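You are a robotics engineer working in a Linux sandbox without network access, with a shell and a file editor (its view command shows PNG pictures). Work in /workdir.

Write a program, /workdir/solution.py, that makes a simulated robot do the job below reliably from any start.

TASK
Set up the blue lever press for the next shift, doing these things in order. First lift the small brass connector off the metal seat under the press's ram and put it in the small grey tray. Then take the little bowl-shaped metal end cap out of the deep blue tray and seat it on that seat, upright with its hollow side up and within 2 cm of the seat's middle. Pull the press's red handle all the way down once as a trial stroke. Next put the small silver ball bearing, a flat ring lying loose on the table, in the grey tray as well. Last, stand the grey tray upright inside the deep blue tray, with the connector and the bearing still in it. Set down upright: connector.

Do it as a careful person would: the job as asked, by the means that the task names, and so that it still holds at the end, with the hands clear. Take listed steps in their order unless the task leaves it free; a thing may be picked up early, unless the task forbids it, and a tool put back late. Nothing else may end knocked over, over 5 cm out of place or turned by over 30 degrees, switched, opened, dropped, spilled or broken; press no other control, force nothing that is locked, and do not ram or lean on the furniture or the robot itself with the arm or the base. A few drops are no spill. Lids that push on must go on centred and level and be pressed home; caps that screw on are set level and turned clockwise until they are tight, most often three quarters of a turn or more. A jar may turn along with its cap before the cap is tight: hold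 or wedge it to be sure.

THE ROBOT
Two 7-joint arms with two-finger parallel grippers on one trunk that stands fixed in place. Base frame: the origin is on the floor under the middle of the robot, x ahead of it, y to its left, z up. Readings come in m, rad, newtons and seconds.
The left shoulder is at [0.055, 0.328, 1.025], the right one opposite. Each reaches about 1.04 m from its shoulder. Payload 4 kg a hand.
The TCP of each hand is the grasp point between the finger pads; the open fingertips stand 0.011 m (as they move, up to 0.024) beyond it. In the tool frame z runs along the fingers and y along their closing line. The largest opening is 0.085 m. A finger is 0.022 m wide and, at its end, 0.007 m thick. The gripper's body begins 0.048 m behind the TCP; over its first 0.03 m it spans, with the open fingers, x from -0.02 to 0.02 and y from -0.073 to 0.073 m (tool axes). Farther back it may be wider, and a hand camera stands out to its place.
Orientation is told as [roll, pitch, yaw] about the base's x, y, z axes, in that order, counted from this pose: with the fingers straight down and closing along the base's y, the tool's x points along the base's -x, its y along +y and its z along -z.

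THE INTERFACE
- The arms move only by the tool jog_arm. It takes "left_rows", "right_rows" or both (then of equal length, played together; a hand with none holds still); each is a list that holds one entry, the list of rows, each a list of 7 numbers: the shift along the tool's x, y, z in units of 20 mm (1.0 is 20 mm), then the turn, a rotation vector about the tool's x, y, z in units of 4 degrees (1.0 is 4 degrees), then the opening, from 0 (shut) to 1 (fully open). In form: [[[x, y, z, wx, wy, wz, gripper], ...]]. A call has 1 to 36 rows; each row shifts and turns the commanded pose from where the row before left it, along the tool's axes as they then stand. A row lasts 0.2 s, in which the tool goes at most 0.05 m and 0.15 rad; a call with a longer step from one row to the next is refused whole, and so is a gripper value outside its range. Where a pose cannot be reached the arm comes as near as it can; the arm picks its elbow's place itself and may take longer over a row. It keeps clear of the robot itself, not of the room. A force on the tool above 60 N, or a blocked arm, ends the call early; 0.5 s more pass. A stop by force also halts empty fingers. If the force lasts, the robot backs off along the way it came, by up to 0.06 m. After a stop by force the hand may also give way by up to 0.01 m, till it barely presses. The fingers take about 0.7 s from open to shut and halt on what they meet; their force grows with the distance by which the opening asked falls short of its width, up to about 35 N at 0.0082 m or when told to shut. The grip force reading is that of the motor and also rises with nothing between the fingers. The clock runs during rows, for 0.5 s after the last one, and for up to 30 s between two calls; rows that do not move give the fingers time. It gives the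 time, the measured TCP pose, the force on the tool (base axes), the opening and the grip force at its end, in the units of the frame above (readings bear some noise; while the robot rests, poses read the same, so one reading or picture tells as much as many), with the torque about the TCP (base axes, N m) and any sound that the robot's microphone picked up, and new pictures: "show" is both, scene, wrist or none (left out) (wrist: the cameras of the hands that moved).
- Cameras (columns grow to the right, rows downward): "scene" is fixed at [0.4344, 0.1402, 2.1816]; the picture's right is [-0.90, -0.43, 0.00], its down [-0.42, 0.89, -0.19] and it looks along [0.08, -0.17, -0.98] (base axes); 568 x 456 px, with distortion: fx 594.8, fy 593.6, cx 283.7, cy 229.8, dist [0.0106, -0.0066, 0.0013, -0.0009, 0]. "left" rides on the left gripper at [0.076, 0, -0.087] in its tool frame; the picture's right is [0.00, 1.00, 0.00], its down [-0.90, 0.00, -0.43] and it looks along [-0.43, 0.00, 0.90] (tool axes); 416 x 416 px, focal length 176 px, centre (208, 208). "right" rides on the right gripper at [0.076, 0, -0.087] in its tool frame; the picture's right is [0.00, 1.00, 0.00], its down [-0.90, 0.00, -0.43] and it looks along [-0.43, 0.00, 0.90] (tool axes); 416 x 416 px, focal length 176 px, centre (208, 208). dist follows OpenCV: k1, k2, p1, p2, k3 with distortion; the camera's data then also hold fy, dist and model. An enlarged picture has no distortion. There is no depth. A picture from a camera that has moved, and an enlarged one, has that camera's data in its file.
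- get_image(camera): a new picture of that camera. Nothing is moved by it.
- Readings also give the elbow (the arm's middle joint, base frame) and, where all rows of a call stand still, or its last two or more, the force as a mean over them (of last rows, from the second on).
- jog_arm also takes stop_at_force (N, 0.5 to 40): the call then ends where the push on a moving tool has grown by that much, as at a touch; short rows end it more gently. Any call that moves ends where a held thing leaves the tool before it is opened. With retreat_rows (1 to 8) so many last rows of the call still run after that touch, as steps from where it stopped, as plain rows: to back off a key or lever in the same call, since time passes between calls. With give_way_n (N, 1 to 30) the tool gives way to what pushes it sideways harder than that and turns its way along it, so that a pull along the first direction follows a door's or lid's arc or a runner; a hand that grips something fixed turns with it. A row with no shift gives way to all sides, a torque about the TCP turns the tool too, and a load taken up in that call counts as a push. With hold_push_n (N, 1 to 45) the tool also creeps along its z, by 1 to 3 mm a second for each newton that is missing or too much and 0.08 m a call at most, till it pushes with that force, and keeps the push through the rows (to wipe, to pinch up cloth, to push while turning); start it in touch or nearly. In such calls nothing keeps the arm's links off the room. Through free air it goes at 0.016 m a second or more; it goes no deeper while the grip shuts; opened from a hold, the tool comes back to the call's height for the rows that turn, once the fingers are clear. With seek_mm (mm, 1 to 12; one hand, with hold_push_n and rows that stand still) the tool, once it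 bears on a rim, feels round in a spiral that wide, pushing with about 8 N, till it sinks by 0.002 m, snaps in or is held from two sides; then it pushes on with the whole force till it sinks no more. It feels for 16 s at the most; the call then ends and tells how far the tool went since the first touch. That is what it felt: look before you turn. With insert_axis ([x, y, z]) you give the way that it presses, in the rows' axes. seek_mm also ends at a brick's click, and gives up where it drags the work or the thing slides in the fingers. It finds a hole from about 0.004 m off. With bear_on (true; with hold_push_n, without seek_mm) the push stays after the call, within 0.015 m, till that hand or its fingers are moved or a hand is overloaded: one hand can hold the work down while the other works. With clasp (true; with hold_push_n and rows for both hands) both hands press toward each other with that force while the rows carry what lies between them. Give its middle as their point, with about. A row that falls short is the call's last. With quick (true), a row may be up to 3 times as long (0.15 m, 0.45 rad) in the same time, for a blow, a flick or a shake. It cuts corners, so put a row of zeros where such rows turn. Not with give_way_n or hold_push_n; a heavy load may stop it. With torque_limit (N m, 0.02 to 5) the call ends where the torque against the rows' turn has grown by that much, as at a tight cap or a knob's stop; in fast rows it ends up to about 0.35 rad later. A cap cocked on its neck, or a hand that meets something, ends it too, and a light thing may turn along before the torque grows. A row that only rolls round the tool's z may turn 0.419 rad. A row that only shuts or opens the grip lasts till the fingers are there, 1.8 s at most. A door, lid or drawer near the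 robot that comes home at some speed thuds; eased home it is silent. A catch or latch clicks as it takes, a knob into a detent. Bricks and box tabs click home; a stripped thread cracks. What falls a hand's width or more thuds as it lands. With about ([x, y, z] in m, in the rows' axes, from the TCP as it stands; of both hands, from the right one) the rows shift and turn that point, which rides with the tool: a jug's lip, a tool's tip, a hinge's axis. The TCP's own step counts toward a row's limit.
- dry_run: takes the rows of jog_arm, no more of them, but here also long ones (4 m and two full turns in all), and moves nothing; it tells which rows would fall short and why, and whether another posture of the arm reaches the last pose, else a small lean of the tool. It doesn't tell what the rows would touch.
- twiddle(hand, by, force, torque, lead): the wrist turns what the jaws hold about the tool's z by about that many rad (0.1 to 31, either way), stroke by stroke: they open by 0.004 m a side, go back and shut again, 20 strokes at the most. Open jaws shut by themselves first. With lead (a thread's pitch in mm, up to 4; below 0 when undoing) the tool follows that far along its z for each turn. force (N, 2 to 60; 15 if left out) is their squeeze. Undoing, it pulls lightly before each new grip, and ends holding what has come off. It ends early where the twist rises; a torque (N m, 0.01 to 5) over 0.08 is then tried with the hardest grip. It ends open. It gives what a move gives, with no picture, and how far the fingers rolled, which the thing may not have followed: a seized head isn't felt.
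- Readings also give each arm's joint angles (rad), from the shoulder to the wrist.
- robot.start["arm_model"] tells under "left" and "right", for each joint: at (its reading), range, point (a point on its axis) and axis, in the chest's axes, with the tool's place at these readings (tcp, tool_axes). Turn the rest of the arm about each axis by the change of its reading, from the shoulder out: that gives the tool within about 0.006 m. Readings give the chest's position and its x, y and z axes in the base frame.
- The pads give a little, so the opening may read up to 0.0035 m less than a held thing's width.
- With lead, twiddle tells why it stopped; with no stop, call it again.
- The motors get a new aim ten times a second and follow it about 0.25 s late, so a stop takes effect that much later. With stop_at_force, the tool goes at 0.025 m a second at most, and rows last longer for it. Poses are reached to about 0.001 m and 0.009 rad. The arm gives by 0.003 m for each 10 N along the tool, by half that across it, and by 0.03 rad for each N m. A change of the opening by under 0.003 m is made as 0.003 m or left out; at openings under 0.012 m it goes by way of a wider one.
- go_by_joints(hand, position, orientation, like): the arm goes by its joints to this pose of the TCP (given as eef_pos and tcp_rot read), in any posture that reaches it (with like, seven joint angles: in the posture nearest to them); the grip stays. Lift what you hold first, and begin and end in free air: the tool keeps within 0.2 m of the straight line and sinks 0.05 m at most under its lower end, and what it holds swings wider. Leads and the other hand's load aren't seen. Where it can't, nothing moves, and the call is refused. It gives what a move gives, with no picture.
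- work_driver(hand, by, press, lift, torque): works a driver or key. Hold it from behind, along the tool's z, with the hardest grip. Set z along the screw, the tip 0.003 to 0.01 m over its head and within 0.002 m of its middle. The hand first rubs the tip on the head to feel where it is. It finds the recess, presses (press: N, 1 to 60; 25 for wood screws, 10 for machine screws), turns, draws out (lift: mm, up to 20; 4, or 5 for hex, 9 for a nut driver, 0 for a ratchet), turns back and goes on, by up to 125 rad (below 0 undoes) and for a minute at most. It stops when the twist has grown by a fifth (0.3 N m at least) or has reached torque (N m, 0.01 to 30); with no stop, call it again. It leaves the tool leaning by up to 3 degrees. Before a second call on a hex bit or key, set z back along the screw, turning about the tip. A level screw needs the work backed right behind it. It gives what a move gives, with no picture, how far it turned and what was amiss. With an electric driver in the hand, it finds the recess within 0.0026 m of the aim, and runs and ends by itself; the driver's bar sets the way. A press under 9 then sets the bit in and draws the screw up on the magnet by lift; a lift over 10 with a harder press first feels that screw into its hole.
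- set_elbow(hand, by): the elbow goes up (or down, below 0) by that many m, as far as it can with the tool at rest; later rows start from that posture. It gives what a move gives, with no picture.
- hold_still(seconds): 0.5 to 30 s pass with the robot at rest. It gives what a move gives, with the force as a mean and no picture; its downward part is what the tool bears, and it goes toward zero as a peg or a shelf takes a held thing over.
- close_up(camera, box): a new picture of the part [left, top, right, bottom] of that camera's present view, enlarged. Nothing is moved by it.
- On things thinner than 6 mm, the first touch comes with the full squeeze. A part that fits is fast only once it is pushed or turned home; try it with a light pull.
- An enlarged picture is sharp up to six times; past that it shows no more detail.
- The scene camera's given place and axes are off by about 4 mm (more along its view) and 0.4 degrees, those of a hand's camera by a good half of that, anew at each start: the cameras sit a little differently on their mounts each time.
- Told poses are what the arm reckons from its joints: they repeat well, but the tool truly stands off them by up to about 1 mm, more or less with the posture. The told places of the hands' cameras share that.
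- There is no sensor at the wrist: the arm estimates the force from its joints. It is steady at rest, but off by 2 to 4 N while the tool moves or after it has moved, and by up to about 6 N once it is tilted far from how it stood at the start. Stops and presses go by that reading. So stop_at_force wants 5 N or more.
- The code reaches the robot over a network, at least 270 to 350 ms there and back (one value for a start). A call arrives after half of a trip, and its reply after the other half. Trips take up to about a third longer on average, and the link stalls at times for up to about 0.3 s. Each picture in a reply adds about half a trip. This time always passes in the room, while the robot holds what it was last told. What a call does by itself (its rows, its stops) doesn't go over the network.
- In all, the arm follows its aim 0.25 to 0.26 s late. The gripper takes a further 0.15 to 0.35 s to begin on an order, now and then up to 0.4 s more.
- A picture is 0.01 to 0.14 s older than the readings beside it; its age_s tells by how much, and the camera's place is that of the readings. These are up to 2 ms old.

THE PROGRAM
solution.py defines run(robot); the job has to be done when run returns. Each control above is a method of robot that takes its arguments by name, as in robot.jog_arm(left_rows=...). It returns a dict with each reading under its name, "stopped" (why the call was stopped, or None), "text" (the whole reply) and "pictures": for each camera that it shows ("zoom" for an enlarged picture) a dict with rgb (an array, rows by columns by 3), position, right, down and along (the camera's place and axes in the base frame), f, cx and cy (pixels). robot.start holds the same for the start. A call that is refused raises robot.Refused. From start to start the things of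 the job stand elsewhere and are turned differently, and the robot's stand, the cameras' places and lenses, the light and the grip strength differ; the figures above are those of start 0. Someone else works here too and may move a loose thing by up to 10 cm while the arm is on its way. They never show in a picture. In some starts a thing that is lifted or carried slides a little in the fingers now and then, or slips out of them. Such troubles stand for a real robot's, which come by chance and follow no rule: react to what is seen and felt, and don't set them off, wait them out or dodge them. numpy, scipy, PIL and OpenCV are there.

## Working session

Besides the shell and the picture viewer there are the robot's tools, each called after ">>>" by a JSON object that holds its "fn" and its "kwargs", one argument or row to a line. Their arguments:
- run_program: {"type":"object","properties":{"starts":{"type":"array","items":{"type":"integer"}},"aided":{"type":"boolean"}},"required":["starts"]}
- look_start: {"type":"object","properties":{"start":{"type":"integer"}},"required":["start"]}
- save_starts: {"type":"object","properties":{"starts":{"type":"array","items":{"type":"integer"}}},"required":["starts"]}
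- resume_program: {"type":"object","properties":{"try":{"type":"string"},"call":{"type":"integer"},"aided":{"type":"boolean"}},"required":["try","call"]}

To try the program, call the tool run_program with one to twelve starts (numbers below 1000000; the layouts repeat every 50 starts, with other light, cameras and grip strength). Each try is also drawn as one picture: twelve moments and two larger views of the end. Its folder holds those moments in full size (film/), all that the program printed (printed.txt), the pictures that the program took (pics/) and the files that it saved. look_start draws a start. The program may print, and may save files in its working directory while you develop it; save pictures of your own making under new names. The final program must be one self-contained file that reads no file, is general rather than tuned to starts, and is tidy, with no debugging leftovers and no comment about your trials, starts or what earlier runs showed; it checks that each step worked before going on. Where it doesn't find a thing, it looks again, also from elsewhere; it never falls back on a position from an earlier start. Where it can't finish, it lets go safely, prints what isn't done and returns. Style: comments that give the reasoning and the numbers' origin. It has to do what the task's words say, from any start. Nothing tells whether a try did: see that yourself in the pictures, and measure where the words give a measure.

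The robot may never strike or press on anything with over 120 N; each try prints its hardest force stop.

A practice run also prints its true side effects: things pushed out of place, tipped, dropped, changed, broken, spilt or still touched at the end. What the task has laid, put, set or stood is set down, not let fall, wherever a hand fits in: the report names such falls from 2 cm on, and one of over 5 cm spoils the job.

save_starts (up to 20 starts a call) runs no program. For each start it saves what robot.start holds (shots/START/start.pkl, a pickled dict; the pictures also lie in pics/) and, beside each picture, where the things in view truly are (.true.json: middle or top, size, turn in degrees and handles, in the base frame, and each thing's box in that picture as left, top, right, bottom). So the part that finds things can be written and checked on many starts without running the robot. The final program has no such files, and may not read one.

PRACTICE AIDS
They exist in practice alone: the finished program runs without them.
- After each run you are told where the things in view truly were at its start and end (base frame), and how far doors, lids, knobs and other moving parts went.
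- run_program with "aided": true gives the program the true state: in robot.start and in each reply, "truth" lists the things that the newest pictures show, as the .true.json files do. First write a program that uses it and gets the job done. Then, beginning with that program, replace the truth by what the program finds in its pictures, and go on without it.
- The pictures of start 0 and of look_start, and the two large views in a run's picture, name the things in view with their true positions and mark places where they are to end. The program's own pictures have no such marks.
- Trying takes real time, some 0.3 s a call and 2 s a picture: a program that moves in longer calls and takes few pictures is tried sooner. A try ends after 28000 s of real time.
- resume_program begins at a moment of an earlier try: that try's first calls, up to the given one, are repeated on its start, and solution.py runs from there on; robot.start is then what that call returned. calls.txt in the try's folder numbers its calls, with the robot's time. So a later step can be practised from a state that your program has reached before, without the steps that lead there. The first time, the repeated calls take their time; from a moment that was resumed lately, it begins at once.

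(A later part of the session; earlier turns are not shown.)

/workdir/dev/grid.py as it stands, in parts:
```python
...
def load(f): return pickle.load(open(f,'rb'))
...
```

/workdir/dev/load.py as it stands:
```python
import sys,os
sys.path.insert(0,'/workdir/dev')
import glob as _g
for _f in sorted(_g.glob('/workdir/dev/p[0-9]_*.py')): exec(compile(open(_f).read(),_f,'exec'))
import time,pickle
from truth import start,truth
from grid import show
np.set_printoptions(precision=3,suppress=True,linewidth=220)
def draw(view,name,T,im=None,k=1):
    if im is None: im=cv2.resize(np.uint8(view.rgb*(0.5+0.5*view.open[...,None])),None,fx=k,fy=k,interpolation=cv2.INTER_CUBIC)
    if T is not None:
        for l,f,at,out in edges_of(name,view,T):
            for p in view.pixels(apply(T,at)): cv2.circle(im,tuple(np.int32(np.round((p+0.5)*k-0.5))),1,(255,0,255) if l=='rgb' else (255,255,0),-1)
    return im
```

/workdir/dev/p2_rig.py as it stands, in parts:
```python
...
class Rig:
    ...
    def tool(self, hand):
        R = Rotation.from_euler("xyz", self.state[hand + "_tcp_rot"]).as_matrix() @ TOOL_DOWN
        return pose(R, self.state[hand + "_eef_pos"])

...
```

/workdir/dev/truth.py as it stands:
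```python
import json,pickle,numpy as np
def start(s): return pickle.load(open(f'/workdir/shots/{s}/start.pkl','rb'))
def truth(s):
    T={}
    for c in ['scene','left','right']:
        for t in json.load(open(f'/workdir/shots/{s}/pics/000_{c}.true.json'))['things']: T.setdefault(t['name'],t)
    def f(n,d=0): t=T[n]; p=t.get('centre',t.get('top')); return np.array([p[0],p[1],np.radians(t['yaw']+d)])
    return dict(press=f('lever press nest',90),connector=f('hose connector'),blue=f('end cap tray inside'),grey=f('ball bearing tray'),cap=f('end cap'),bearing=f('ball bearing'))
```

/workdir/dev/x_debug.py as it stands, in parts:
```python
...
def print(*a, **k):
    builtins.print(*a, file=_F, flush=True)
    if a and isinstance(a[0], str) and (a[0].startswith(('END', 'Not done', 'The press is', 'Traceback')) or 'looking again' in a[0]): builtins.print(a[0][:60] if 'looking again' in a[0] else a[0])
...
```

>>> {"fn": "run_program", "kwargs": {
  "starts": [13,15,21,23,28,6,16,25,8,9,17,29],
  "aided": true
}}

```text
start 13: the program ran to its end; ended at 1096 s after 477 calls; force stops 0; side effects: none; picture: runs/022_start13/film.png
truly, at the start (base frame, m): hose connector middle [0.82, -0.283, 0.828], turned -45.0 degrees; ball bearing tray inside top [0.561, 0.094, 0.757], turned -130.0 degrees; end cap middle [0.531, -0.28, 0.765], turned 65.0 degrees; lever press nest top [0.82, -0.283, 0.81], turned -135.0 degrees; lever press handle middle [0.776, -0.294, 1.313], turned to -0.0 degrees (shut 0.0, open 80.0); ball bearing middle [0.644, -0.145, 0.753], turned 68.0 degrees; ball bearing tray middle [0.561, 0.094, 0.772], turned -130.0 degrees; end cap tray inside top [0.506, -0.268, 0.757], turned 68.0 degrees; end cap tray middle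 [0.506, -0.268, 0.805], turned 68.0 degrees
truly, at the end (base frame, m): hose connector middle [0.562, 0.094, 0.775], turned -28.0 degrees; ball bearing tray inside top [0.561, 0.094, 0.757], turned -130.0 degrees; end cap middle [0.821, -0.285, 0.818], turned 115.0 degrees; lever press nest top [0.82, -0.283, 0.81], turned -135.0 degrees; lever press handle middle [0.776, -0.294, 1.313], turned to -0.0 degrees (shut 0.0, open 80.0); ball bearing middle [0.644, -0.145, 0.753], turned 68.0 degrees; ball bearing tray middle [0.561, 0.094, 0.772], turned -130.0 degrees; end cap tray inside top [0.506, -0.268, 0.757], turned 68.0 degrees
truly, parts that move: lever press handle turns from 0 (shut) to 80 (open) degrees: -0 at the start, -0 to 76.1 on the way, -0 at the end; lever press ram slides from 0 (shut) to 80 (open) mm: -0 at the start, -0 to 76.1 on the way, 0 at the end
the right hand was stopped: stopped in row 7 (right hand): t
the fingers met something on the way to the connector; looki
the fingers met something on the way to the connector; looki
the right hand was stopped: stopped in row 12 (right hand): 
the right hand was stopped: stopped in row 15 (right hand): 
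something is in the way of the connector; looking again
the left hand was stopped: stopped in row 7 (left hand): the
the bearing is not where it was; looking again
the bearing is not where it was; looking again
the bearing is not where it was; looking again
the bearing is not where it was; looking again
the bearing is not where it was; looking again
the bearing is not where it was; looking again
Not done, or not confirmed: the bearing is in the grey tray; the grey tray stands in the blue one
END #477 t1096 [2065s]

start 15: the program ran to its end; ended at 455 s after 217 calls; force stops 0; side effects: none; picture: runs/022_start15/film.png
truly, at the start (base frame, m): hose connector middle [0.793, 0.416, 0.828], turned -111.0 degrees; ball bearing tray inside top [0.473, 0.652, 0.757], turned -17.0 degrees; end cap middle [0.454, 0.173, 0.765], turned 26.0 degrees; lever press nest top [0.78, 0.43, 0.81], turned -90.0 degrees; lever press handle middle [0.757, 0.39, 1.313], turned to -0.0 degrees (shut 0.0, open 80.0); ball bearing middle [0.286, 0.417, 0.753], turned -72.0 degrees; ball bearing tray middle [0.473, 0.652, 0.772], turned -17.0 degrees; end cap tray inside top [0.442, 0.199, 0.757], turned 29.0 degrees; end cap tray middle [0.442, 0.199, 0.805], turned 29.0 degrees; lever press ram middle [0.78, 0.43, 1.054], slid to -0.0 (shut 0.0, open 0.08)
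truly, at the end (base frame, m): hose connector middle [0.429, 0.17, 0.782], turned 164.0 degrees; ball bearing tray inside top [0.421, 0.188, 0.764], turned -151.0 degrees; end cap middle [0.78, 0.43, 0.818], turned 57.0 degrees; lever press nest top [0.78, 0.43, 0.81], turned -90.0 degrees; lever press handle middle [0.757, 0.39, 1.313], turned to -0.0 degrees (shut 0.0, open 80.0); ball bearing middle [0.411, 0.207, 0.767], turned 178.0 degrees; ball bearing tray middle [0.421, 0.188, 0.779], turned -151.0 degrees; end cap tray inside top [0.442, 0.199, 0.757], turned 29.0 degrees; plain trigger housing middle [0.321, -0.79, 0.765], turned 12.0 degrees
truly, parts that move: lever press handle turns from 0 (shut) to 80 (open) degrees: -0 at the start, -0 to 76.5 on the way, -0 at the end; lever press ram slides from 0 (shut) to 80 (open) mm: -0 at the start, -0 to 76.5 on the way, 0 at the end
the left arm did not swing as planned: None; looking again
The press is set up.
END #215 t451 [983s]

start 21: the program ran to its end; ended at 533 s after 226 calls; force stops 0; side effects: none; picture: runs/022_start21/film.png
truly, at the start (base frame, m): hose connector middle [0.82, -0.212, 0.828], turned -45.0 degrees; ball bearing tray inside top [0.71, 0.281, 0.757], turned -129.0 degrees; end cap middle [0.445, 0.028, 0.765], turned -168.0 degrees; lever press nest top [0.82, -0.212, 0.81], turned -135.0 degrees; lever press handle middle [0.776, -0.224, 1.313], turned to -0.0 degrees (shut 0.0, open 80.0); ball bearing middle [0.628, -0.192, 0.753], turned 42.0 degrees; ball bearing tray middle [0.71, 0.281, 0.772], turned -129.0 degrees; end cap tray inside top [0.45, 0.0, 0.757], turned -166.0 degrees
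truly, at the end (base frame, m): hose connector middle [0.478, -0.015, 0.782], turned -86.0 degrees; ball bearing tray inside top [0.471, 0.006, 0.764], turned -166.0 degrees; end cap middle [0.82, -0.212, 0.818], turned 75.0 degrees; lever press nest top [0.82, -0.212, 0.81], turned -135.0 degrees; lever press handle middle [0.776, -0.224, 1.313], turned to -0.0 degrees (shut 0.0, open 80.0); ball bearing middle [0.514, 0.018, 0.767], turned 92.0 degrees; ball bearing tray middle [0.471, 0.006, 0.779], turned -166.0 degrees; end cap tray inside top [0.45, 0.0, 0.757], turned -166.0 degrees
truly, parts that move: lever press handle turns from 0 (shut) to 80 (open) degrees: -0 at the start, -0 to 76.5 on the way, -0 at the end; lever press ram slides from 0 (shut) to 80 (open) mm: -0 at the start, -0 to 76.5 on the way, 0 at the end
the right hand was stopped: stopped in row 6 (right hand): t
The press is set up.
END #226 t529 [1147s]

start 23: the program ran to its end; ended at 657 s after 294 calls; force stops 0; side effects: none; picture: runs/022_start23/film.png
truly, at the start (base frame, m): hose connector middle [0.827, -0.2, 0.828], turned 40.0 degrees; ball bearing tray inside top [0.919, 0.084, 0.757], turned -113.0 degrees; end cap middle [0.474, -0.044, 0.765], turned -8.0 degrees; lever press nest top [0.82, -0.212, 0.81], turned -135.0 degrees; lever press handle middle [0.776, -0.224, 1.313], turned to -0.0 degrees (shut 0.0, open 80.0); ball bearing middle [0.75, -0.115, 0.753], turned -131.0 degrees; ball bearing tray middle [0.919, 0.084, 0.772], turned -113.0 degrees; end cap tray inside top [0.478, -0.016, 0.757], turned -5.0 degrees
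truly, at the end (base frame, m): hose connector middle [0.453, -0.037, 0.782], turned -21.0 degrees; ball bearing tray inside top [0.455, -0.015, 0.764], turned 175.0 degrees; end cap middle [0.821, -0.213, 0.818], turned 5.0 degrees; lever press nest top [0.82, -0.212, 0.81], turned -135.0 degrees; lever press handle middle [0.776, -0.224, 1.313], turned to -0.0 degrees (shut 0.0, open 80.0); ball bearing middle [0.456, 0.006, 0.767], turned -146.0 degrees; ball bearing tray middle [0.455, -0.015, 0.779], turned 175.0 degrees; end cap tray inside top [0.478, -0.016, 0.757], turned -5.0 degrees
truly, parts that move: lever press handle turns from 0 (shut) to 80 (open) degrees: -0 at the start, -0 to 76.2 on the way, -0 at the end; lever press ram slides from 0 (shut) to 80 (open) mm: -0 at the start, -0 to 76.2 on the way, 0 at the end
the left hand was stopped: stopped in row 5 (left hand): the
the grey has been moved; looking again
The press is set up.
END #294 t653 [1509s]

start 28: the program ran to its end; ended at 622 s after 276 calls; force stops 0; side effects: none; picture: runs/022_start28/film.png
truly, at the start (base frame, m): hose connector middle [0.82, -0.283, 0.828], turned -45.0 degrees; ball bearing tray inside top [0.809, 0.174, 0.757], turned 69.0 degrees; end cap middle [0.364, -0.159, 0.765], turned -81.0 degrees; lever press nest top [0.82, -0.283, 0.81], turned -135.0 degrees; lever press handle middle [0.776, -0.294, 1.313], turned to -0.0 degrees (shut 0.0, open 80.0); ball bearing middle [0.736, -0.037, 0.753], turned -101.0 degrees; ball bearing tray middle [0.809, 0.174, 0.772], turned 69.0 degrees; end cap tray inside top [0.392, -0.155, 0.757], turned -78.0 degrees; end cap tray middle [0.392, -0.155, 0.805], turned -78.0 degrees
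truly, at the end (base frame, m): hose connector middle [0.407, -0.127, 0.782], turned 11.0 degrees; ball bearing tray inside top [0.386, -0.133, 0.764], turned 102.0 degrees; end cap middle [0.82, -0.285, 0.818], turned -91.0 degrees; lever press nest top [0.82, -0.283, 0.81], turned -135.0 degrees; lever press handle middle [0.776, -0.294, 1.313], turned to -0.0 degrees (shut 0.0, open 80.0); ball bearing middle [0.365, -0.137, 0.767], turned -60.0 degrees; ball bearing tray middle [0.386, -0.133, 0.779], turned 102.0 degrees; end cap tray inside top [0.392, -0.155, 0.757], turned -78.0 degrees
truly, parts that move: lever press handle turns from 0 (shut) to 80 (open) degrees: -0 at the start, -0 to 74.2 on the way, -0 at the end; lever press ram slides from 0 (shut) to 80 (open) mm: -0 at the start, -0 to 74.2 on the way, 0 at the end
the bearing has been moved; looking again
The press is set up.
END #276 t618 [1417s]

start 6: the program ran to its end; ended at 528 s after 237 calls; force stops 0; side effects: none; picture: runs/022_start6/film.png
truly, at the start (base frame, m): hose connector middle [0.889, -0.228, 0.828], turned -41.0 degrees; ball bearing tray inside top [0.686, 0.233, 0.757], turned -67.0 degrees; end cap middle [0.59, -0.168, 0.765], turned -1.0 degrees; lever press nest top [0.891, -0.212, 0.81], turned -135.0 degrees; lever press handle middle [0.846, -0.224, 1.313], turned to -0.0 degrees (shut 0.0, open 80.0); ball bearing middle [0.902, 0.197, 0.753], turned -63.0 degrees; ball bearing tray middle [0.686, 0.233, 0.772], turned -67.0 degrees; end cap tray inside top [0.591, -0.14, 0.757], turned 2.0 degrees; end cap tray middle [0.591, -0.14, 0.805], turned 2.0 degrees
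truly, at the end (base frame, m): hose connector middle [0.613, -0.16, 0.782], turned -115.0 degrees; ball bearing tray inside top [0.613, -0.137, 0.764], turned -179.0 degrees; end cap middle [0.891, -0.212, 0.818], turned -2.0 degrees; lever press nest top [0.891, -0.212, 0.81], turned -135.0 degrees; lever press handle middle [0.846, -0.224, 1.313], turned to -0.0 degrees (shut 0.0, open 80.0); ball bearing middle [0.612, -0.116, 0.767], turned -178.0 degrees; ball bearing tray middle [0.613, -0.137, 0.779], turned -179.0 degrees; end cap tray inside top [0.591, -0.14, 0.757], turned 2.0 degrees
truly, parts that move: lever press handle turns from 0 (shut) to 80 (open) degrees: -0 at the start, -0 to 76.1 on the way, -0 at the end; lever press ram slides from 0 (shut) to 80 (open) mm: -0 at the start, -0 to 76.1 on the way, 0 at the end
The press is set up.
END #237 t523 [1149s]

start 16: the program ran to its end; ended at 495 s after 223 calls; force stops 0; side effects: none; picture: runs/022_start16/film.png
truly, at the start (base frame, m): hose connector middle [0.82, -0.212, 0.828], turned -45.0 degrees; ball bearing tray inside top [0.724, 0.091, 0.757], turned 100.0 degrees; end cap middle [0.312, -0.08, 0.765], turned -80.0 degrees; lever press nest top [0.82, -0.212, 0.81], turned -135.0 degrees; lever press handle middle [0.776, -0.224, 1.313], turned to -0.0 degrees (shut 0.0, open 80.0); ball bearing middle [0.62, -0.132, 0.753], turned -24.0 degrees; ball bearing tray middle [0.724, 0.091, 0.772], turned 100.0 degrees; end cap tray inside top [0.34, -0.076, 0.757], turned -78.0 degrees; end cap tray middle [0.34, -0.076, 0.805], turned -78.0 degrees
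truly, at the end (base frame, m): hose connector middle [0.363, -0.097, 0.782], turned -16.0 degrees; ball bearing tray inside top [0.342, -0.099, 0.764], turned 102.0 degrees; end cap middle [0.822, -0.213, 0.821], turned -123.0 degrees; lever press nest top [0.82, -0.212, 0.81], turned -135.0 degrees; lever press handle middle [0.776, -0.224, 1.313], turned to -0.0 degrees (shut 0.0, open 80.0); ball bearing middle [0.316, -0.082, 0.767], turned 3.0 degrees; ball bearing tray middle [0.342, -0.099, 0.779], turned 102.0 degrees; end cap tray inside top [0.34, -0.076, 0.757], turned -78.0 degrees
truly, parts that move: lever press handle turns from 0 (shut) to 80 (open) degrees: -0 at the start, -0 to 73.8 on the way, -0 at the end; lever press ram slides from 0 (shut) to 80 (open) mm: -0 at the start, -0 to 73.8 on the way, 0 at the end
the grip on the cap missed; looking again
the left hand was stopped: stopped in row 1 (left hand): the
The press is set up.
END #223 t491 [1251s]

start 25: the program ran to its end; ended at 704 s after 314 calls; force stops 0; side effects: none; picture: runs/022_start25/film.png
truly, at the start (base frame, m): hose connector middle [0.82, -0.212, 0.828], turned -45.0 degrees; ball bearing tray inside top [0.83, 0.225, 0.757], turned -14.0 degrees; end cap middle [0.508, -0.061, 0.765], turned 52.0 degrees; lever press nest top [0.82, -0.212, 0.81], turned -135.0 degrees; lever press handle middle [0.776, -0.224, 1.313], turned to -0.0 degrees (shut 0.0, open 80.0); ball bearing middle [0.586, -0.166, 0.753], turned -59.0 degrees; ball bearing tray middle [0.83, 0.225, 0.772], turned -14.0 degrees; end cap tray inside top [0.486, -0.043, 0.757], turned 54.0 degrees
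truly, at the end (base frame, m): hose connector middle [0.499, -0.064, 0.782], turned -78.0 degrees; ball bearing tray inside top [0.473, -0.062, 0.764], turned -126.0 degrees; end cap middle [0.821, -0.213, 0.818], turned 36.0 degrees; lever press nest top [0.82, -0.212, 0.81], turned -135.0 degrees; lever press handle middle [0.776, -0.224, 1.313], turned to -0.0 degrees (shut 0.0, open 80.0); ball bearing middle [0.455, -0.049, 0.767], turned 170.0 degrees; ball bearing tray middle [0.473, -0.062, 0.779], turned -126.0 degrees; end cap tray inside top [0.486, -0.043, 0.757], turned 54.0 degrees
truly, parts that move: lever press handle turns from 0 (shut) to 80 (open) degrees: -0 at the start, -0 to 76.3 on the way, -0 at the end; lever press ram slides from 0 (shut) to 80 (open) mm: -0 at the start, -0 to 76.3 on the way, 0 at the end
the left hand was stopped: stopped in row 15 (left hand): th
the grip on the cap missed; looking again
the cap slipped; looking again
the bearing is not where it was; looking again
The press is set up.
END #314 t691 [1643s]

start 8: the program ran to its end; ended at 486 s after 214 calls; force stops 0; side effects: none; picture: runs/022_start8/film.png
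truly, at the start (base frame, m): hose connector middle [0.82, -0.212, 0.828], turned -45.0 degrees; ball bearing tray inside top [0.678, 0.247, 0.757], turned 96.0 degrees; end cap middle [0.404, -0.073, 0.765], turned -176.0 degrees; lever press nest top [0.82, -0.212, 0.81], turned -135.0 degrees; lever press handle middle [0.776, -0.224, 1.313], turned to -0.0 degrees (shut 0.0, open 80.0); ball bearing middle [0.541, 0.035, 0.753], turned 58.0 degrees; ball bearing tray middle [0.678, 0.247, 0.772], turned 96.0 degrees; end cap tray inside top [0.406, -0.102, 0.757], turned -173.0 degrees; end cap tray middle [0.406, -0.102, 0.805], turned -173.0 degrees
truly, at the end (base frame, m): hose connector middle [0.383, -0.126, 0.782], turned -96.0 degrees; ball bearing tray inside top [0.383, -0.105, 0.764], turned 7.0 degrees; end cap middle [0.821, -0.213, 0.818], turned 94.0 degrees; lever press nest top [0.82, -0.212, 0.81], turned -135.0 degrees; lever press handle middle [0.776, -0.224, 1.313], turned to -0.0 degrees (shut 0.0, open 80.0); ball bearing middle [0.38, -0.084, 0.767], turned -50.0 degrees; ball bearing tray middle [0.383, -0.105, 0.779], turned 7.0 degrees; end cap tray inside top [0.406, -0.102, 0.757], turned -173.0 degrees
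truly, parts that move: lever press handle turns from 0 (shut) to 80 (open) degrees: -0 at the start, -0 to 76.2 on the way, -0 at the end; lever press ram slides from 0 (shut) to 80 (open) mm: -0 at the start, -0 to 76.2 on the way, 0 at the end
The press is set up.
END #214 t482 [1072s]

start 9: the program ran to its end; ended at 649 s after 274 calls; force stops 0; side effects: none; picture: runs/022_start9/film.png
truly, at the start (base frame, m): hose connector middle [0.856, -0.228, 0.828], turned -168.0 degrees; ball bearing tray inside top [0.95, 0.075, 0.757], turned 80.0 degrees; end cap middle [0.584, -0.08, 0.765], turned 20.0 degrees; lever press nest top [0.856, -0.247, 0.81], turned -135.0 degrees; lever press handle middle [0.811, -0.259, 1.313], turned to -0.0 degrees (shut 0.0, open 80.0); ball bearing middle [0.738, 0.151, 0.753], turned -39.0 degrees; ball bearing tray middle [0.95, 0.075, 0.772], turned 80.0 degrees; end cap tray inside top [0.575, -0.053, 0.757], turned 22.0 degrees
truly, at the end (base frame, m): hose connector middle [0.552, -0.06, 0.782], turned 101.0 degrees; ball bearing tray inside top [0.553, -0.059, 0.764], turned 22.0 degrees; end cap middle [0.857, -0.247, 0.818], turned 7.0 degrees; lever press nest top [0.856, -0.247, 0.81], turned -135.0 degrees; lever press handle middle [0.811, -0.259, 1.313], turned to -0.0 degrees (shut 0.0, open 80.0); ball bearing middle [0.593, -0.041, 0.767], turned -132.0 degrees; ball bearing tray middle [0.553, -0.059, 0.779], turned 22.0 degrees; end cap tray inside top [0.575, -0.053, 0.757], turned 22.0 degrees
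truly, parts that move: lever press handle turns from 0 (shut) to 80 (open) degrees: -0 at the start, -0 to 76.4 on the way, -0 at the end; lever press ram slides from 0 (shut) to 80 (open) mm: -0 at the start, -0 to 76.4 on the way, 0 at the end
the grey is not where it was; looking again
The press is set up.
END #274 t645 [1501s]

start 17: the program ran to its end; ended at 632 s after 251 calls; force stops 0; side effects: none; picture: runs/022_start17/film.png
truly, at the start (base frame, m): hose connector middle [0.82, -0.212, 0.828], turned -45.0 degrees; ball bearing tray inside top [0.839, 0.264, 0.757], turned -36.0 degrees; end cap middle [0.417, -0.006, 0.765], turned -109.0 degrees; lever press nest top [0.82, -0.212, 0.81], turned -135.0 degrees; lever press handle middle [0.776, -0.224, 1.313], turned to -0.0 degrees (shut 0.0, open 80.0); ball bearing middle [0.762, -0.122, 0.753], turned 44.0 degrees; ball bearing tray middle [0.839, 0.264, 0.772], turned -36.0 degrees; end cap tray inside top [0.444, -0.016, 0.757], turned -107.0 degrees
truly, at the end (base frame, m): hose connector middle [0.721, 0.157, 0.775], turned -46.0 degrees; ball bearing tray inside top [0.721, 0.157, 0.757], turned -44.0 degrees; end cap middle [0.82, -0.212, 0.818], turned 142.0 degrees; lever press nest top [0.82, -0.212, 0.81], turned -135.0 degrees; lever press handle middle [0.776, -0.224, 1.313], turned to -0.0 degrees (shut 0.0, open 80.0); ball bearing middle [0.766, -0.124, 0.753], turned 47.0 degrees; ball bearing tray middle [0.721, 0.157, 0.772], turned -44.0 degrees; end cap tray inside top [0.444, -0.016, 0.757], turned -107.0 degrees
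truly, parts that move: lever press handle turns from 0 (shut) to 80 (open) degrees: -0 at the start, -0 to 76.3 on the way, -0 at the end; lever press ram slides from 0 (shut) to 80 (open) mm: -0 at the start, -0 to 76.3 on the way, 0 at the end
the grey is not where it was; looking again
the grip on the bearing missed; looking again
the grip on the bearing missed; looking again
no way to move the bearing was found; looking again
no way to move the bearing was found; looking again
no way to move the bearing was found; looking again
no way to move the bearing was found; looking again
no way to move the bearing was found; looking again
no way to move the bearing was found; looking again
Not done, or not confirmed: the bearing is in the grey tray; the grey tray stands in the blue one
END #251 t632 [1364s]

start 29: the program ran to its end; ended at 298 s after 122 calls; force stops 0; side effects: connector tipped; picture: runs/022_start29/film.png
truly, at the start (base frame, m): hose connector middle [0.881, -0.216, 0.828], turned 146.0 degrees; ball bearing tray inside top [0.891, 0.215, 0.757], turned 78.0 degrees; end cap middle [0.5, -0.151, 0.765], turned -21.0 degrees; lever press nest top [0.891, -0.212, 0.81], turned -135.0 degrees; lever press handle middle [0.846, -0.224, 1.313], turned to -0.0 degrees (shut 0.0, open 80.0); ball bearing middle [0.815, 0.083, 0.753], turned 43.0 degrees; ball bearing tray middle [0.891, 0.215, 0.772], turned 78.0 degrees; end cap tray inside top [0.511, -0.124, 0.757], turned -18.0 degrees; end cap tray middle [0.511, -0.124, 0.805], turned -18.0 degrees
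truly, at the end (base frame, m): hose connector middle [0.603, 0.187, 0.766], turned -125.0 degrees; ball bearing tray inside top [0.597, 0.133, 0.757], turned 44.0 degrees; end cap middle [0.5, -0.151, 0.765], turned -21.0 degrees; lever press nest top [0.891, -0.212, 0.81], turned -135.0 degrees; lever press handle middle [0.846, -0.224, 1.313], turned to -0.0 degrees (shut 0.0, open 80.0); ball bearing middle [0.815, 0.083, 0.753], turned 43.0 degrees; ball bearing tray middle [0.597, 0.133, 0.772], turned 44.0 degrees; end cap tray inside top [0.511, -0.124, 0.757], turned -18.0 degrees
truly, parts that move: lever press handle turns from 0 (shut) to 80 (open) degrees: -0 at the start, -0 to -0 on the way, -0 at the end; lever press ram slides from 0 (shut) to 80 (open) mm: -0 at the start, -0 to -0 on the way, -0 at the end
the right hand was stopped: stopped in row 5 (right hand): t
no way to move the connector was found; looking again
no way to move the connector was found; looking again
no way to move the connector was found; looking again
no way to move the connector was found; looking again
no way to move the connector was found; looking again
no way to move the connector was found; looking again
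Not done, or not confirmed: the connector stands in the grey tray; the cap is on the seat; the trial stroke is made; the bearing is in the grey tray; the grey tray stands in the blue one
END #121 t255 [730s]
```

```bash
cd /workdir && cat > dev/summ.sh <<'EOF'
#!/bin/bash
for d in /workdir/runs/$1*; do echo "== $(basename $d)"; grep -E "looking again|Traceback|^#.*(take|stroke|centre_cap)|^Not done" $d/dbg.txt | sed -E 's/^#[0-9]+ t[0-9]+ \[[0-9]+s\] //; s/the (left|right) hand was stopped.*left the tool.*/SLIP/; s/; looking again//; s/take //; s/lean //; s/ cost [0-9.]+//; s/ final True//; s/ final False/*/; s/left/L/; s/right/R/' | tr '\n' ';' | cut -c1-${2:-600}; echo; done
EOF
dev/summ.sh 022; grep "in hand" runs/022*/dbg.txt | cut -c6-130
```

```text
== 022_start13
connector w11 R 60u;SLIP;connector w11 R 30u;the fingers met something on the way to the connector;connector w11 R 20d;the fingers met something on the way to the connector;connector w11 R 20d;SLIP;connector w11 R 20u;SLIP;connector w38 L 103d*;something is in the way of the connector;connector w11 L 103d*;connector w11 L 63u*;SLIP;connector w11 L 48d*;connector w11 R 10u;cap w48 R 10u*;cap w48 R 40d;stroke ;bearing w22 R 0d;the bearing is not where it was;bearing w22 R 0d;the bearing is not where it was;bearing w22 R 0d;the bearing is not where it was;bearing w22 R 0d;the bearing is not where

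== 022_start15
connector w11 L 60u;cap w48 L 10u*;cap w48 L 55u;stroke ;the L arm did not swing as planned: None;stroke ;bearing w22 L 10u;grey w17 L 0d;

== 022_start16
connector w11 R 60u;cap w48 R 10u*;the grip on the cap missed;cap w48 L 10u*;SLIP;cap w48 R 55u;stroke ;bearing w22 L 10u;grey w17 L 10d;

== 022_start17
connector w11 L 60u;the grey is not where it was;connector w11 L 50u;cap w48 R 10u*;cap w48 R 55u;stroke ;bearing w22 R 10d*;the grip on the bearing missed;bearing w22 L 30u*;the grip on the bearing missed;grey w17 L 40u*;no way to move the bearing was found;no way to move the bearing was found;no way to move the bearing was found;no way to move the bearing was found;no way to move the bearing was found;no way to move the bearing was found;Not done, or not confirmed: the bearing is in the grey tray; the grey tray stands in the blue one;

== 022_start21
connector w11 L 60u;cap w48 R 10u*;SLIP;cap w48 R 10u*;cap w48 R 55u;stroke ;bearing w22 L 20u;grey w17 L 0d;

== 022_start23
grey w17 L 50u*;SLIP;grey w17 L 50u*;the grey has been moved;grey w17 L 50u*;connector w11 L 60u;cap w48 R 20u*;cap w48 R 55u;stroke ;bearing w22 R 10d*;bearing w22 L 0d;grey w17 L 10d;

== 022_start25
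grey w17 L 30u*;SLIP;connector w11 R 55u;cap w48 R 10u*;the grip on the cap missed;cap w48 R 20u*;the cap slipped;cap w48 R 55u;stroke ;bearing w22 L 10d;the bearing is not where it was;bearing w22 R 10u*;bearing w22 L 0d;grey w17 L 0d;

== 022_start28
grey w17 L 30u*;connector w11 R 60u;cap w48 R 10u*;cap w48 R 55u;stroke ;bearing w22 R 10d;the bearing has been moved;bearing w22 L 0d;grey w17 R 0d;

== 022_start29
grey w17 L 45u*;connector w11 R 50u;SLIP;grey w17 L 0d*;no way to move the connector was found;no way to move the connector was found;no way to move the connector was found;no way to move the connector was found;no way to move the connector was found;no way to move the connector was found;Not done, or not confirmed: the connector stands in the grey tray; the cap is on the seat; the trial stroke is made; the bearing is in the grey tray; the grey tray stands in the blue one;

== 022_start6
connector w11 R 60u;cap w48 R 10u*;cap w48 R 55u;stroke ;bearing w22 L 30u*;bearing w22 L 0d;grey w17 L 10d;

== 022_start8
connector w11 L 60u;cap w48 R 10u*;cap w48 R 55u;stroke ;bearing w22 L 10u;grey w17 L 0d;

== 022_start9
grey w17 L 50u*;connector w11 R 60u;the grey is not where it was;connector w11 L 30u;cap w48 R 10u*;cap w48 R 55u;stroke ;bearing w22 L 0d;grey w17 L 10d;

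022_start13/dbg.txt:   in hand: slid [-0.1333  0.7166 -0.0025] err [ 0.0751 -0.0867  1.0202] tilt 0
022_start15/dbg.txt:   in hand: slid [-0.463  -1.426   1.0034] err [-0.0947 -1.3272  2.0397] tilt 0
022_start15/dbg.txt:   in hand: slid [-0.1587  0.9885 -2.0025] err [-0.5141  0.7977  3.8859] tilt 1
022_start16/dbg.txt:   in hand: slid [ 0.7011 -0.8421  0.0019] err [-0.7413 -1.9093  1.02  ] tilt 0
022_start16/dbg.txt:   in hand: slid [ 0.1123  1.392  -2.0009] err [ 0.3321 -0.1155 -0.5191] tilt 0
022_start17/dbg.txt:   in hand: slid [ 0.5624 -0.956  -0.999 ] err [-0.3319  0.0495 -0.2603] tilt 0
022_start21/dbg.txt:   in hand: slid [-0.9958 -0.0912 -0.0037] err [-0.6589 -0.4402  1.0807] tilt 1
022_start21/dbg.txt:   in hand: slid [ 0.9046 -1.1397 -1.0005] err [ 0.3231  0.3616 -0.8378] tilt 0
022_start23/dbg.txt:   in hand: slid [-0.1186 -1.2953  0.9989] err [-0.6114 -0.5584  2.1496] tilt 0
022_start23/dbg.txt:   in hand: slid [ 1.1757 -1.4161  2.0078] err [-3.2273  3.1483 25.4444] tilt 6
022_start25/dbg.txt:   in hand: slid [ 0.5862 -0.5557 -0.0012] err [-0.7974  0.2039  0.3397] tilt 0
022_start25/dbg.txt:   in hand: slid [ 0.5881 -0.5064  2.0026] err [-1.4528 -0.1965  3.1157] tilt 1
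022_start28/dbg.txt:   in hand: slid [-0.3189  0.027   1.0001] err [0.0999 0.2976 2.22  ] tilt 0
022_start28/dbg.txt:   in hand: slid [0.0028 0.7648 0.0015] err [ 0.5356 -0.6923  0.2096] tilt 0
022_start6/dbg.txt:   in hand: slid [-0.3583  0.3207  1.9993] err [0.8576 0.7629 2.0002] tilt 0
022_start6/dbg.txt:   in hand: slid [ 1.2521 -1.6876 -2.0083] err [ 2.5677  0.3199 -0.4108] tilt 0
022_start8/dbg.txt:   in hand: slid [ 0.1789 -0.2684  1.9987] err [0.9984 2.5833 2.43  ] tilt 0
022_start8/dbg.txt:   in hand: slid [-0.3816  1.9276  1.9896] err [ 0.1451 -1.2965  1.8628] tilt 0
022_start9/dbg.txt:   in hand: slid [0.5377 0.4736 1.9997] err [-0.1329  0.4694  1.6497] tilt 0
022_start9/dbg.txt:   in hand: slid [-0.2419  1.1079 -0.9983] err [-0.0395 -0.4241 -0.7752] tilt 0
```

```bash
cd /workdir && for s in 16 28; do echo == $s; awk '/put cap w48 .* final True/{f=1} /take bearing/{f=0} f' runs/022_start$s/dbg.txt | cut -c1-175; done
```

```text
== 16
#112 t248 [571s] put cap w48 right lean 55u cost 1.1 final True
   #115 t255 see seat      rightz s0.49 v0.42 [ 0.8212 -0.2151  0.    ] err   1.2  -3.1
   #116 t255 see cap       rightz s0.51 v0.94 [ 0.7973 -0.2109  0.838 ] err  -0.7  -1.9 dz 1
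   in hand: slid [ 0.7011 -0.8421  0.0019] err [-0.7413 -1.9093  1.02  ] tilt 0
   #118 t261 jog_arm right [0.8113, -0.2139, 0.8428] F [-1.2, -2.0, 0.6] op 0.0465 
   #119 t264 jog_arm right [0.8116, -0.214, 0.8395] F [-1.4, -0.8, 1.8] op 0.0465 stopped in row 7 (right hand): the force on the tool changed by as much as was asked; the com
   #120 t266 jog_arm right [0.811, -0.2134, 0.8379] F [-0.8, -0.5, 0.5] op 0.0465 stopped in row 6 (right hand): the force on the tool changed by as much as was asked; the com
   #124 t272 see seat      rightz s0.54 v0.87 [ 0.82   -0.2144  0.    ] err   0.0  -2.4
   #125 t272 see cap       rightz s0.34 v1.00 [ 0.8238 -0.2148  0.81  ] err   0.8  -1.8 TILT 7 dz 1
#125 t272 [637s] stroke 
   #138 t306 see seat      leftz  s0.52 v0.73 [ 0.8197 -0.212   0.    ] err  -0.3  -0.0
   #139 t306 see cap       leftz  s0.31 v1.00 [ 0.8232 -0.2127  0.81  ] err   0.2   0.3 TILT 7 dz 1
   #146 shut: 0.0276 [ 1.8 -2.1  1.5]
   #148 t337 jog_arm right [0.6222, -0.0801, 1.1138] F [-0.2, -0.4, 8.4] op 0.0279 stopped in row 20 (right hand): the force on the tool changed by as much as was asked; the c
   #149 t340 jog_arm right [0.6225, -0.08, 1.1133] F [-2.4, -2.8, 8.9] op 0.0279 stopped in row 8 (right hand): the force on the tool changed by as much as was asked; the comm
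   #150 t342 jog_arm right [0.6227, -0.0799, 1.1133] F [-2.5, -2.9, 9.2] op 0.0279 stopped in row 7 (right hand): the force on the tool changed by as much as was asked; the co
   #152 t347 jog_arm left [0.8031, -0.2006, 0.8449] F [-2.2, 3.3, 2.2] op 0.0288 
#161 t375 [914s] find cap
#161 t375 [914s] peek [ 0.8197 -0.212   0.81  ]
   #165 t381 see seat      leftz  s0.54 v0.73 [ 0.8199 -0.2121  0.    ] err  -0.1  -0.1
   #166 t381 see cap       leftz  s0.36 v1.00 [ 0.8225 -0.213   0.81  ] err   0.5   0.0 TILT 7 dz 0
   #166 t381 see cap       leftz  s0.49 v1.00 [ 0.8207 -0.2125  0.826 ] err  -1.3   0.5 TILT 7 (fallen model) dz 16
== 28
#123 t280 [677s] put cap w48 right lean 55u cost 1.3 final True
   #126 t285 see seat      rightz s0.56 v0.47 [ 0.8209 -0.2826  0.    ] err   0.9   0.4
   #127 t285 see cap       rightz s0.49 v0.94 [ 0.8033 -0.2639  0.8372] err   0.3   0.1 dz 1
   in hand: slid [-0.3189  0.027   1.0001] err [0.0999 0.2976 2.22  ] tilt 0
   #129 t291 jog_arm right [0.8141, -0.2757, 0.8412] F [-2.6, 1.6, -1.6] op 0.048 
   #130 t294 jog_arm right [0.8146, -0.276, 0.8385] F [-2.8, 1.9, -0.4] op 0.048 stopped in row 7 (right hand): the force on the tool changed by as much as was asked; the comm
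   #131 t295 jog_arm right [0.8145, -0.2759, 0.8385] F [-2.7, 2.0, 0.8] op 0.048 stopped in row 5 (right hand): the force on the tool changed by as much as was asked; the comm
   #135 t301 see seat      rightz s0.64 v0.80 [ 0.8219 -0.2835  0.    ] err   1.9  -0.5
   #136 t301 see cap       rightz s0.44 v1.00 [ 0.8208 -0.2854  0.81  ] err   0.8  -0.4 dz 0
#136 t301 [744s] stroke 
   #151 t341 see seat      leftz  s0.57 v0.74 [ 0.8218 -0.2831  0.    ] err   1.8  -0.1
   #152 t341 see cap       leftz  s0.40 v1.00 [ 0.8214 -0.2857  0.81  ] err   1.4  -0.7 dz 0
   #166 shut: 0.0275 [ 0.9  1.3 -1.7]
   #168 t388 jog_arm right [0.6251, -0.1527, 1.1097] F [4.3, 1.4, 3.8] op 0.0275 stopped in row 21 (right hand): the force on the tool changed by as much as was asked; the com
   #169 t390 jog_arm right [0.625, -0.1528, 1.1097] F [2.2, 0.1, 4.3] op 0.028 stopped in row 7 (right hand): the force on the tool changed by as much as was asked; the comman
   #170 t392 jog_arm right [0.625, -0.1526, 1.1098] F [2.8, 0.9, 3.9] op 0.028 stopped in row 8 (right hand): the force on the tool changed by as much as was asked; the comman
   #172 t397 jog_arm left [0.8077, -0.2686, 0.8438] F [-0.4, 0.5, 3.4] op 0.0293 
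#186 t438 [1034s] find cap
#186 t438 [1034s] peek [ 0.8218 -0.2831  0.81  ]
   #190 t444 see seat      leftz  s0.62 v0.81 [ 0.8226 -0.2836  0.    ] err   2.6  -0.6
   #191 t444 see cap       leftz  s0.47 v1.00 [ 0.8219 -0.286   0.81  ] err   1.9  -1.0 dz 0
```

```bash
cd /workdir/dev && cat > t_seat.py <<'EOF'
from load import *
import glob
for d in sorted(glob.glob('/workdir/runs/02[12]_*')):
    L=pickle.load(open(d+'/log.pkl','rb')); prev=None
    for i,e in enumerate(L):
        if e['name']=='seat' and e['cam'][-1]=='z' and i+1<len(L) and L[i+1]['name']=='cap' and L[i+1]['n']==e['n']+1:
            c=L[i+1]; tr=c['truth']
            if 'cap' not in tr or c['T'] is None: continue
            st=e['truth'].get('seat') or tr.get('seat')
            if not st: continue
            R=e['T'][:2,:2]; s=np.array(st['top'][:2]); ct=np.array(tr['cap']['centre'][:2])
            held=c['T'][2,3]>0.82
            f=lambda v:'%5.1f %5.1f'%tuple(v@R*1e3)
            o=np.array(e['view']['origin']); th=np.degrees(np.arctan2(np.linalg.norm(o[:2]-s),o[2]-.815))
            print(d[-11:],'#%3d'%e['n'],e['cam'][0],'H' if held else ' ','th%2.0f'%th,'seat err',f(e['T'][:2,3]-s),'s%.2f v%.2f'%(e['score'],e['seen']),'| cap err',f(c['T'][:2,3]-ct),'s%.2f'%c['score'],'' if held else '| true off %s meas %s tilt %s'%(f(ct-s),f(c['T'][:2,3]-e['T'][:2,3]),tr['cap']['tilt']))
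print(tr['cap'],st)
EOF
python t_seat.py | grep -v "^021.* H" | cut -c1-150 | tail -62
```

```text
021_start22 #113 l   th37 seat err  -1.6   2.7 s0.59 v0.73 | cap err  -1.9   2.8 s0.47 | true off   1.4  -0.0 meas   1.1   0.1 tilt 0
021_start22 #137 l   th35 seat err  -1.8   2.4 s0.62 v0.77 | cap err  -1.9   2.3 s0.50 | true off   1.4  -0.0 meas   1.3  -0.1 tilt 0
021_start24 # 99 r   th36 seat err   2.3  -0.5 s0.51 v0.81 | cap err   1.4  -0.7 s0.47 | true off   0.7  -0.7 meas  -0.3  -0.9 tilt 0
021_start24 #111 l   th38 seat err  -0.2  -0.4 s0.54 v0.73 | cap err  -0.8  -1.2 s0.45 | true off   0.7  -0.7 meas   0.1  -1.5 tilt 0
021_start24 #142 l   th35 seat err  -0.1  -0.9 s0.58 v0.87 | cap err  -0.0  -1.3 s0.46 | true off   0.0   0.0 meas   0.0  -0.4 tilt 0
021_start25 #146 r   th31 seat err  -0.9   0.5 s0.59 v0.81 | cap err  -1.3  -0.7 s0.46 | true off   0.0   1.4 meas  -0.3   0.3 tilt 0
021_start25 #160 l   th37 seat err  -0.3  -0.1 s0.60 v0.72 | cap err  -0.9  -0.6 s0.46 | true off   0.0   1.4 meas  -0.6   0.9 tilt 0
021_start25 #193 l   th36 seat err  -0.4   0.3 s0.62 v0.90 | cap err  -0.4   0.3 s0.49 | true off   0.0   0.0 meas   0.1   0.0 tilt 0
021_start26 #103 r   th31 seat err  -0.8   0.5 s0.64 v0.81 | cap err  -0.8   0.6 s0.46 | true off  -1.4   1.4 meas  -1.4   1.5 tilt 0
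021_start26 #118 l   th43 seat err   1.6  -0.5 s0.60 v0.66 | cap err   2.2  -0.2 s0.45 | true off  -1.4   1.4 meas  -0.8   1.7 tilt 0
021_start26 #155 l   th34 seat err   2.9   0.0 s0.63 v0.80 | cap err   2.7   0.1 s0.50 | true off   2.1  -0.7 meas   1.9  -0.6 tilt 0
021_start27 #104 r   th33 seat err   0.2   0.5 s0.50 v0.84 | cap err  -0.5   0.0 s0.47 | true off   1.4   0.0 meas   0.7  -0.4 tilt 0
021_start27 #114 l   th37 seat err   0.8   0.8 s0.58 v0.73 | cap err   0.2   0.3 s0.46 | true off   1.4   0.0 meas   0.8  -0.6 tilt 0
021_start27 #126 l   th39 seat err   0.8   0.4 s0.58 v0.71 | cap err   0.4   0.2 s0.44 | true off   1.4   0.0 meas   1.0  -0.2 tilt 0
021_start27 #150 l   th35 seat err   0.5   0.9 s0.62 v0.75 | cap err   0.6   0.7 s0.51 | true off   0.0   0.0 meas   0.1  -0.2 tilt 0
021_start28 #185 r   th30 seat err   0.1   1.4 s0.61 v0.86 | cap err  -0.2   1.1 s0.47 | true off   0.7   0.7 meas   0.4   0.5 tilt 0
021_start28 #200 l   th44 seat err   2.2   1.3 s0.58 v0.65 | cap err   1.2   0.9 s0.40 | true off   0.7   0.7 meas  -0.3   0.3 tilt 0
021_start28 #237 l   th35 seat err   2.2   1.4 s0.64 v0.87 | cap err   2.5   0.6 s0.49 | true off  -0.7   0.7 meas  -0.4  -0.1 tilt 0
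022_start13 #289 r H th58 seat err   0.7   0.2 s0.25 v1.00 | cap err   0.1  -0.0 s0.51 
022_start13 #297 r   th54 seat err   1.2   0.7 s0.31 v0.60 | cap err   1.2   0.4 s0.41 | true off   1.4  -0.0 meas   1.5  -0.3 tilt 0
022_start13 #310 l   th40 seat err   0.7   2.0 s0.55 v0.74 | cap err   0.8   1.9 s0.44 | true off   1.4  -0.0 meas   1.5  -0.1 tilt 0
022_start13 #342 l   th34 seat err   1.5   1.5 s0.60 v0.79 | cap err   1.4   1.0 s0.49 | true off   2.1  -0.7 meas   2.0  -1.2 tilt 0
022_start15 #108 l H th20 seat err   0.3  -1.0 s0.52 v0.43 | cap err   0.2  -1.3 s0.47 
022_start15 #117 l   th29 seat err   1.8  -0.9 s0.54 v0.81 | cap err   1.1  -2.2 s0.46 | true off  -2.0   1.0 meas  -2.7  -0.3 tilt 0
022_start15 #146 l   th35 seat err   2.6  -1.4 s0.52 v0.81 | cap err   2.2  -1.4 s0.49 | true off   0.0   0.0 meas  -0.4   0.1 tilt 0
022_start16 #115 r H th22 seat err   3.0  -1.4 s0.49 v0.42 | cap err   0.8  -1.9 s0.51 
022_start16 #124 r   th31 seat err   1.7  -1.7 s0.54 v0.87 | cap err   1.8  -0.7 s0.34 | true off   2.8   1.4 meas   2.9   2.4 tilt 7
022_start16 #138 l   th44 seat err  -0.2  -0.2 s0.52 v0.73 | cap err  -0.1   0.3 s0.31 | true off   2.8   1.4 meas   2.9   1.9 tilt 7
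022_start16 #165 l   th35 seat err  -0.0  -0.2 s0.54 v0.73 | cap err   0.4   0.4 s0.36 | true off   2.1   0.7 meas   2.5   1.3 tilt 7
022_start17 #117 r H th22 seat err   1.0  -0.2 s0.46 v0.42 | cap err  -0.5  -0.3 s0.46 
022_start17 #125 r   th33 seat err   0.2  -0.7 s0.52 v0.87 | cap err   0.0  -1.0 s0.45 | true off   2.1   0.7 meas   1.9   0.4 tilt 0
022_start17 #136 l   th39 seat err  -0.8   1.1 s0.56 v0.73 | cap err  -1.0   0.2 s0.43 | true off   2.1   0.7 meas   1.9  -0.2 tilt 0
022_start17 #169 l   th35 seat err  -0.6   1.1 s0.61 v0.75 | cap err  -0.3   0.7 s0.51 | true off   0.0   0.0 meas   0.3  -0.4 tilt 0
022_start21 #111 r H th22 seat err  -0.2  -0.6 s0.44 v0.39 | cap err  -0.2  -0.8 s0.49 
022_start21 #119 r   th33 seat err   1.0  -1.3 s0.52 v0.83 | cap err  -0.5  -1.0 s0.49 | true off   0.7   0.7 meas  -0.8   1.0 tilt 0
022_start21 #134 l   th36 seat err   0.7   0.8 s0.59 v0.84 | cap err  -0.2   0.5 s0.48 | true off   0.7   0.7 meas  -0.2   0.5 tilt 0
022_start21 #167 l   th35 seat err   0.6   0.3 s0.62 v0.87 | cap err   0.9   0.2 s0.52 | true off   0.0   0.0 meas   0.3  -0.1 tilt 0
022_start23 #144 r H th20 seat err   0.1  -0.7 s0.55 v0.47 | cap err   0.2  -0.8 s0.51 
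022_start23 #153 r   th28 seat err   0.2  -1.0 s0.61 v0.87 | cap err   0.3  -0.4 s0.49 | true off  -0.7   0.7 meas  -0.6   1.3 tilt 0
022_start23 #166 l   th36 seat err  -0.7  -0.1 s0.61 v0.71 | cap err  -1.0   0.4 s0.50 | true off  -0.7   0.7 meas  -1.0   1.1 tilt 0
022_start23 #202 l   th35 seat err  -0.9   0.1 s0.62 v0.86 | cap err  -1.3   0.2 s0.49 | true off   1.4  -0.0 meas   1.0   0.1 tilt 0
022_start25 #140 r H th23 seat err  -1.2   0.2 s0.50 v0.43 | cap err  -0.7  -0.4 s0.50 
022_start25 #149 r   th31 seat err  -1.1  -0.2 s0.58 v0.87 | cap err  -1.1  -0.6 s0.46 | true off  -1.4   0.0 meas  -1.4  -0.5 tilt 0
022_start25 #162 l   th38 seat err  -0.6   0.1 s0.61 v0.67 | cap err  -1.5  -0.6 s0.48 | true off  -1.4   0.0 meas  -2.2  -0.7 tilt 0
022_start25 #194 l   th36 seat err  -0.5   0.7 s0.62 v0.80 | cap err  -0.6   0.3 s0.48 | true off   1.4  -0.0 meas   1.3  -0.4 tilt 0
022_start28 #126 r H th22 seat err   0.4   0.9 s0.56 v0.47 | cap err   0.1   0.2 s0.49 
022_start28 #135 r   th29 seat err   1.7   1.0 s0.64 v0.80 | cap err   0.9   0.3 s0.44 | true off   1.4  -1.4 meas   0.6  -2.1 tilt 0
022_start28 #151 l   th43 seat err   1.4   1.2 s0.57 v0.74 | cap err   1.5   0.5 s0.40 | true off   1.4  -1.4 meas   1.5  -2.2 tilt 0
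022_start28 #190 l   th35 seat err   2.3   1.4 s0.62 v0.81 | cap err   2.1   0.6 s0.47 | true off   1.4  -1.4 meas   1.2  -2.2 tilt 0
/022_start6 #102 r H th28 seat err  -0.1   0.9 s0.52 v0.67 | cap err   0.5   1.6 s0.58 
/022_start6 #111 r   th33 seat err   1.2   0.6 s0.52 v0.82 | cap err   1.0   1.3 s0.50 | true off   0.0   0.0 meas  -0.2   0.7 tilt 0
/022_start6 #124 l   th35 seat err  -0.8   0.7 s0.61 v0.72 | cap err  -0.7   0.8 s0.50 | true off   0.0   0.0 meas   0.1   0.1 tilt 0
/022_start6 #151 l   th36 seat err  -0.8   1.5 s0.62 v0.82 | cap err  -0.7   1.7 s0.49 | true off   0.0   0.0 meas   0.1   0.2 tilt 0
/022_start8 # 96 r H th22 seat err   0.2   4.2 s0.53 v0.46 | cap err  -0.7   2.8 s0.45 
/022_start8 #105 r   th31 seat err  -0.2   3.3 s0.54 v0.87 | cap err  -0.2   4.0 s0.48 | true off   0.0   0.0 meas  -0.1   0.7 tilt 0
/022_start8 #119 l   th41 seat err  -0.2  -1.8 s0.59 v0.74 | cap err  -0.3  -1.5 s0.46 | true off   0.0   0.0 meas  -0.1   0.3 tilt 0
/022_start8 #153 l   th35 seat err   0.0  -1.9 s0.63 v0.85 | cap err  -0.6  -1.8 s0.51 | true off   1.4  -0.0 meas   0.7   0.1 tilt 0
/022_start9 #157 r H th22 seat err  -0.6   0.9 s0.52 v0.44 | cap err   0.1   0.3 s0.48 
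/022_start9 #166 r   th30 seat err   0.4   0.3 s0.62 v0.83 | cap err   0.5   0.9 s0.48 | true off  -1.4  -0.0 meas  -1.3   0.6 tilt 0
/022_start9 #179 l   th36 seat err   2.5  -1.3 s0.57 v0.80 | cap err   2.5  -0.4 s0.45 | true off  -1.4  -0.0 meas  -1.4   0.9 tilt 0
/022_start9 #208 l   th34 seat err   3.7  -1.4 s0.61 v0.80 | cap err   3.2  -1.0 s0.47 | true off   0.7   0.7 meas   0.2   1.1 tilt 0
{'name': 'end cap', 'centre': [0.857, -0.247, 0.818], 'size': [0.046, 0.046, 0.016], 'yaw': 7.0, 'tilt': 0, 'foot_top_z': [0.81, 0.826]} {'name': 'lev
```

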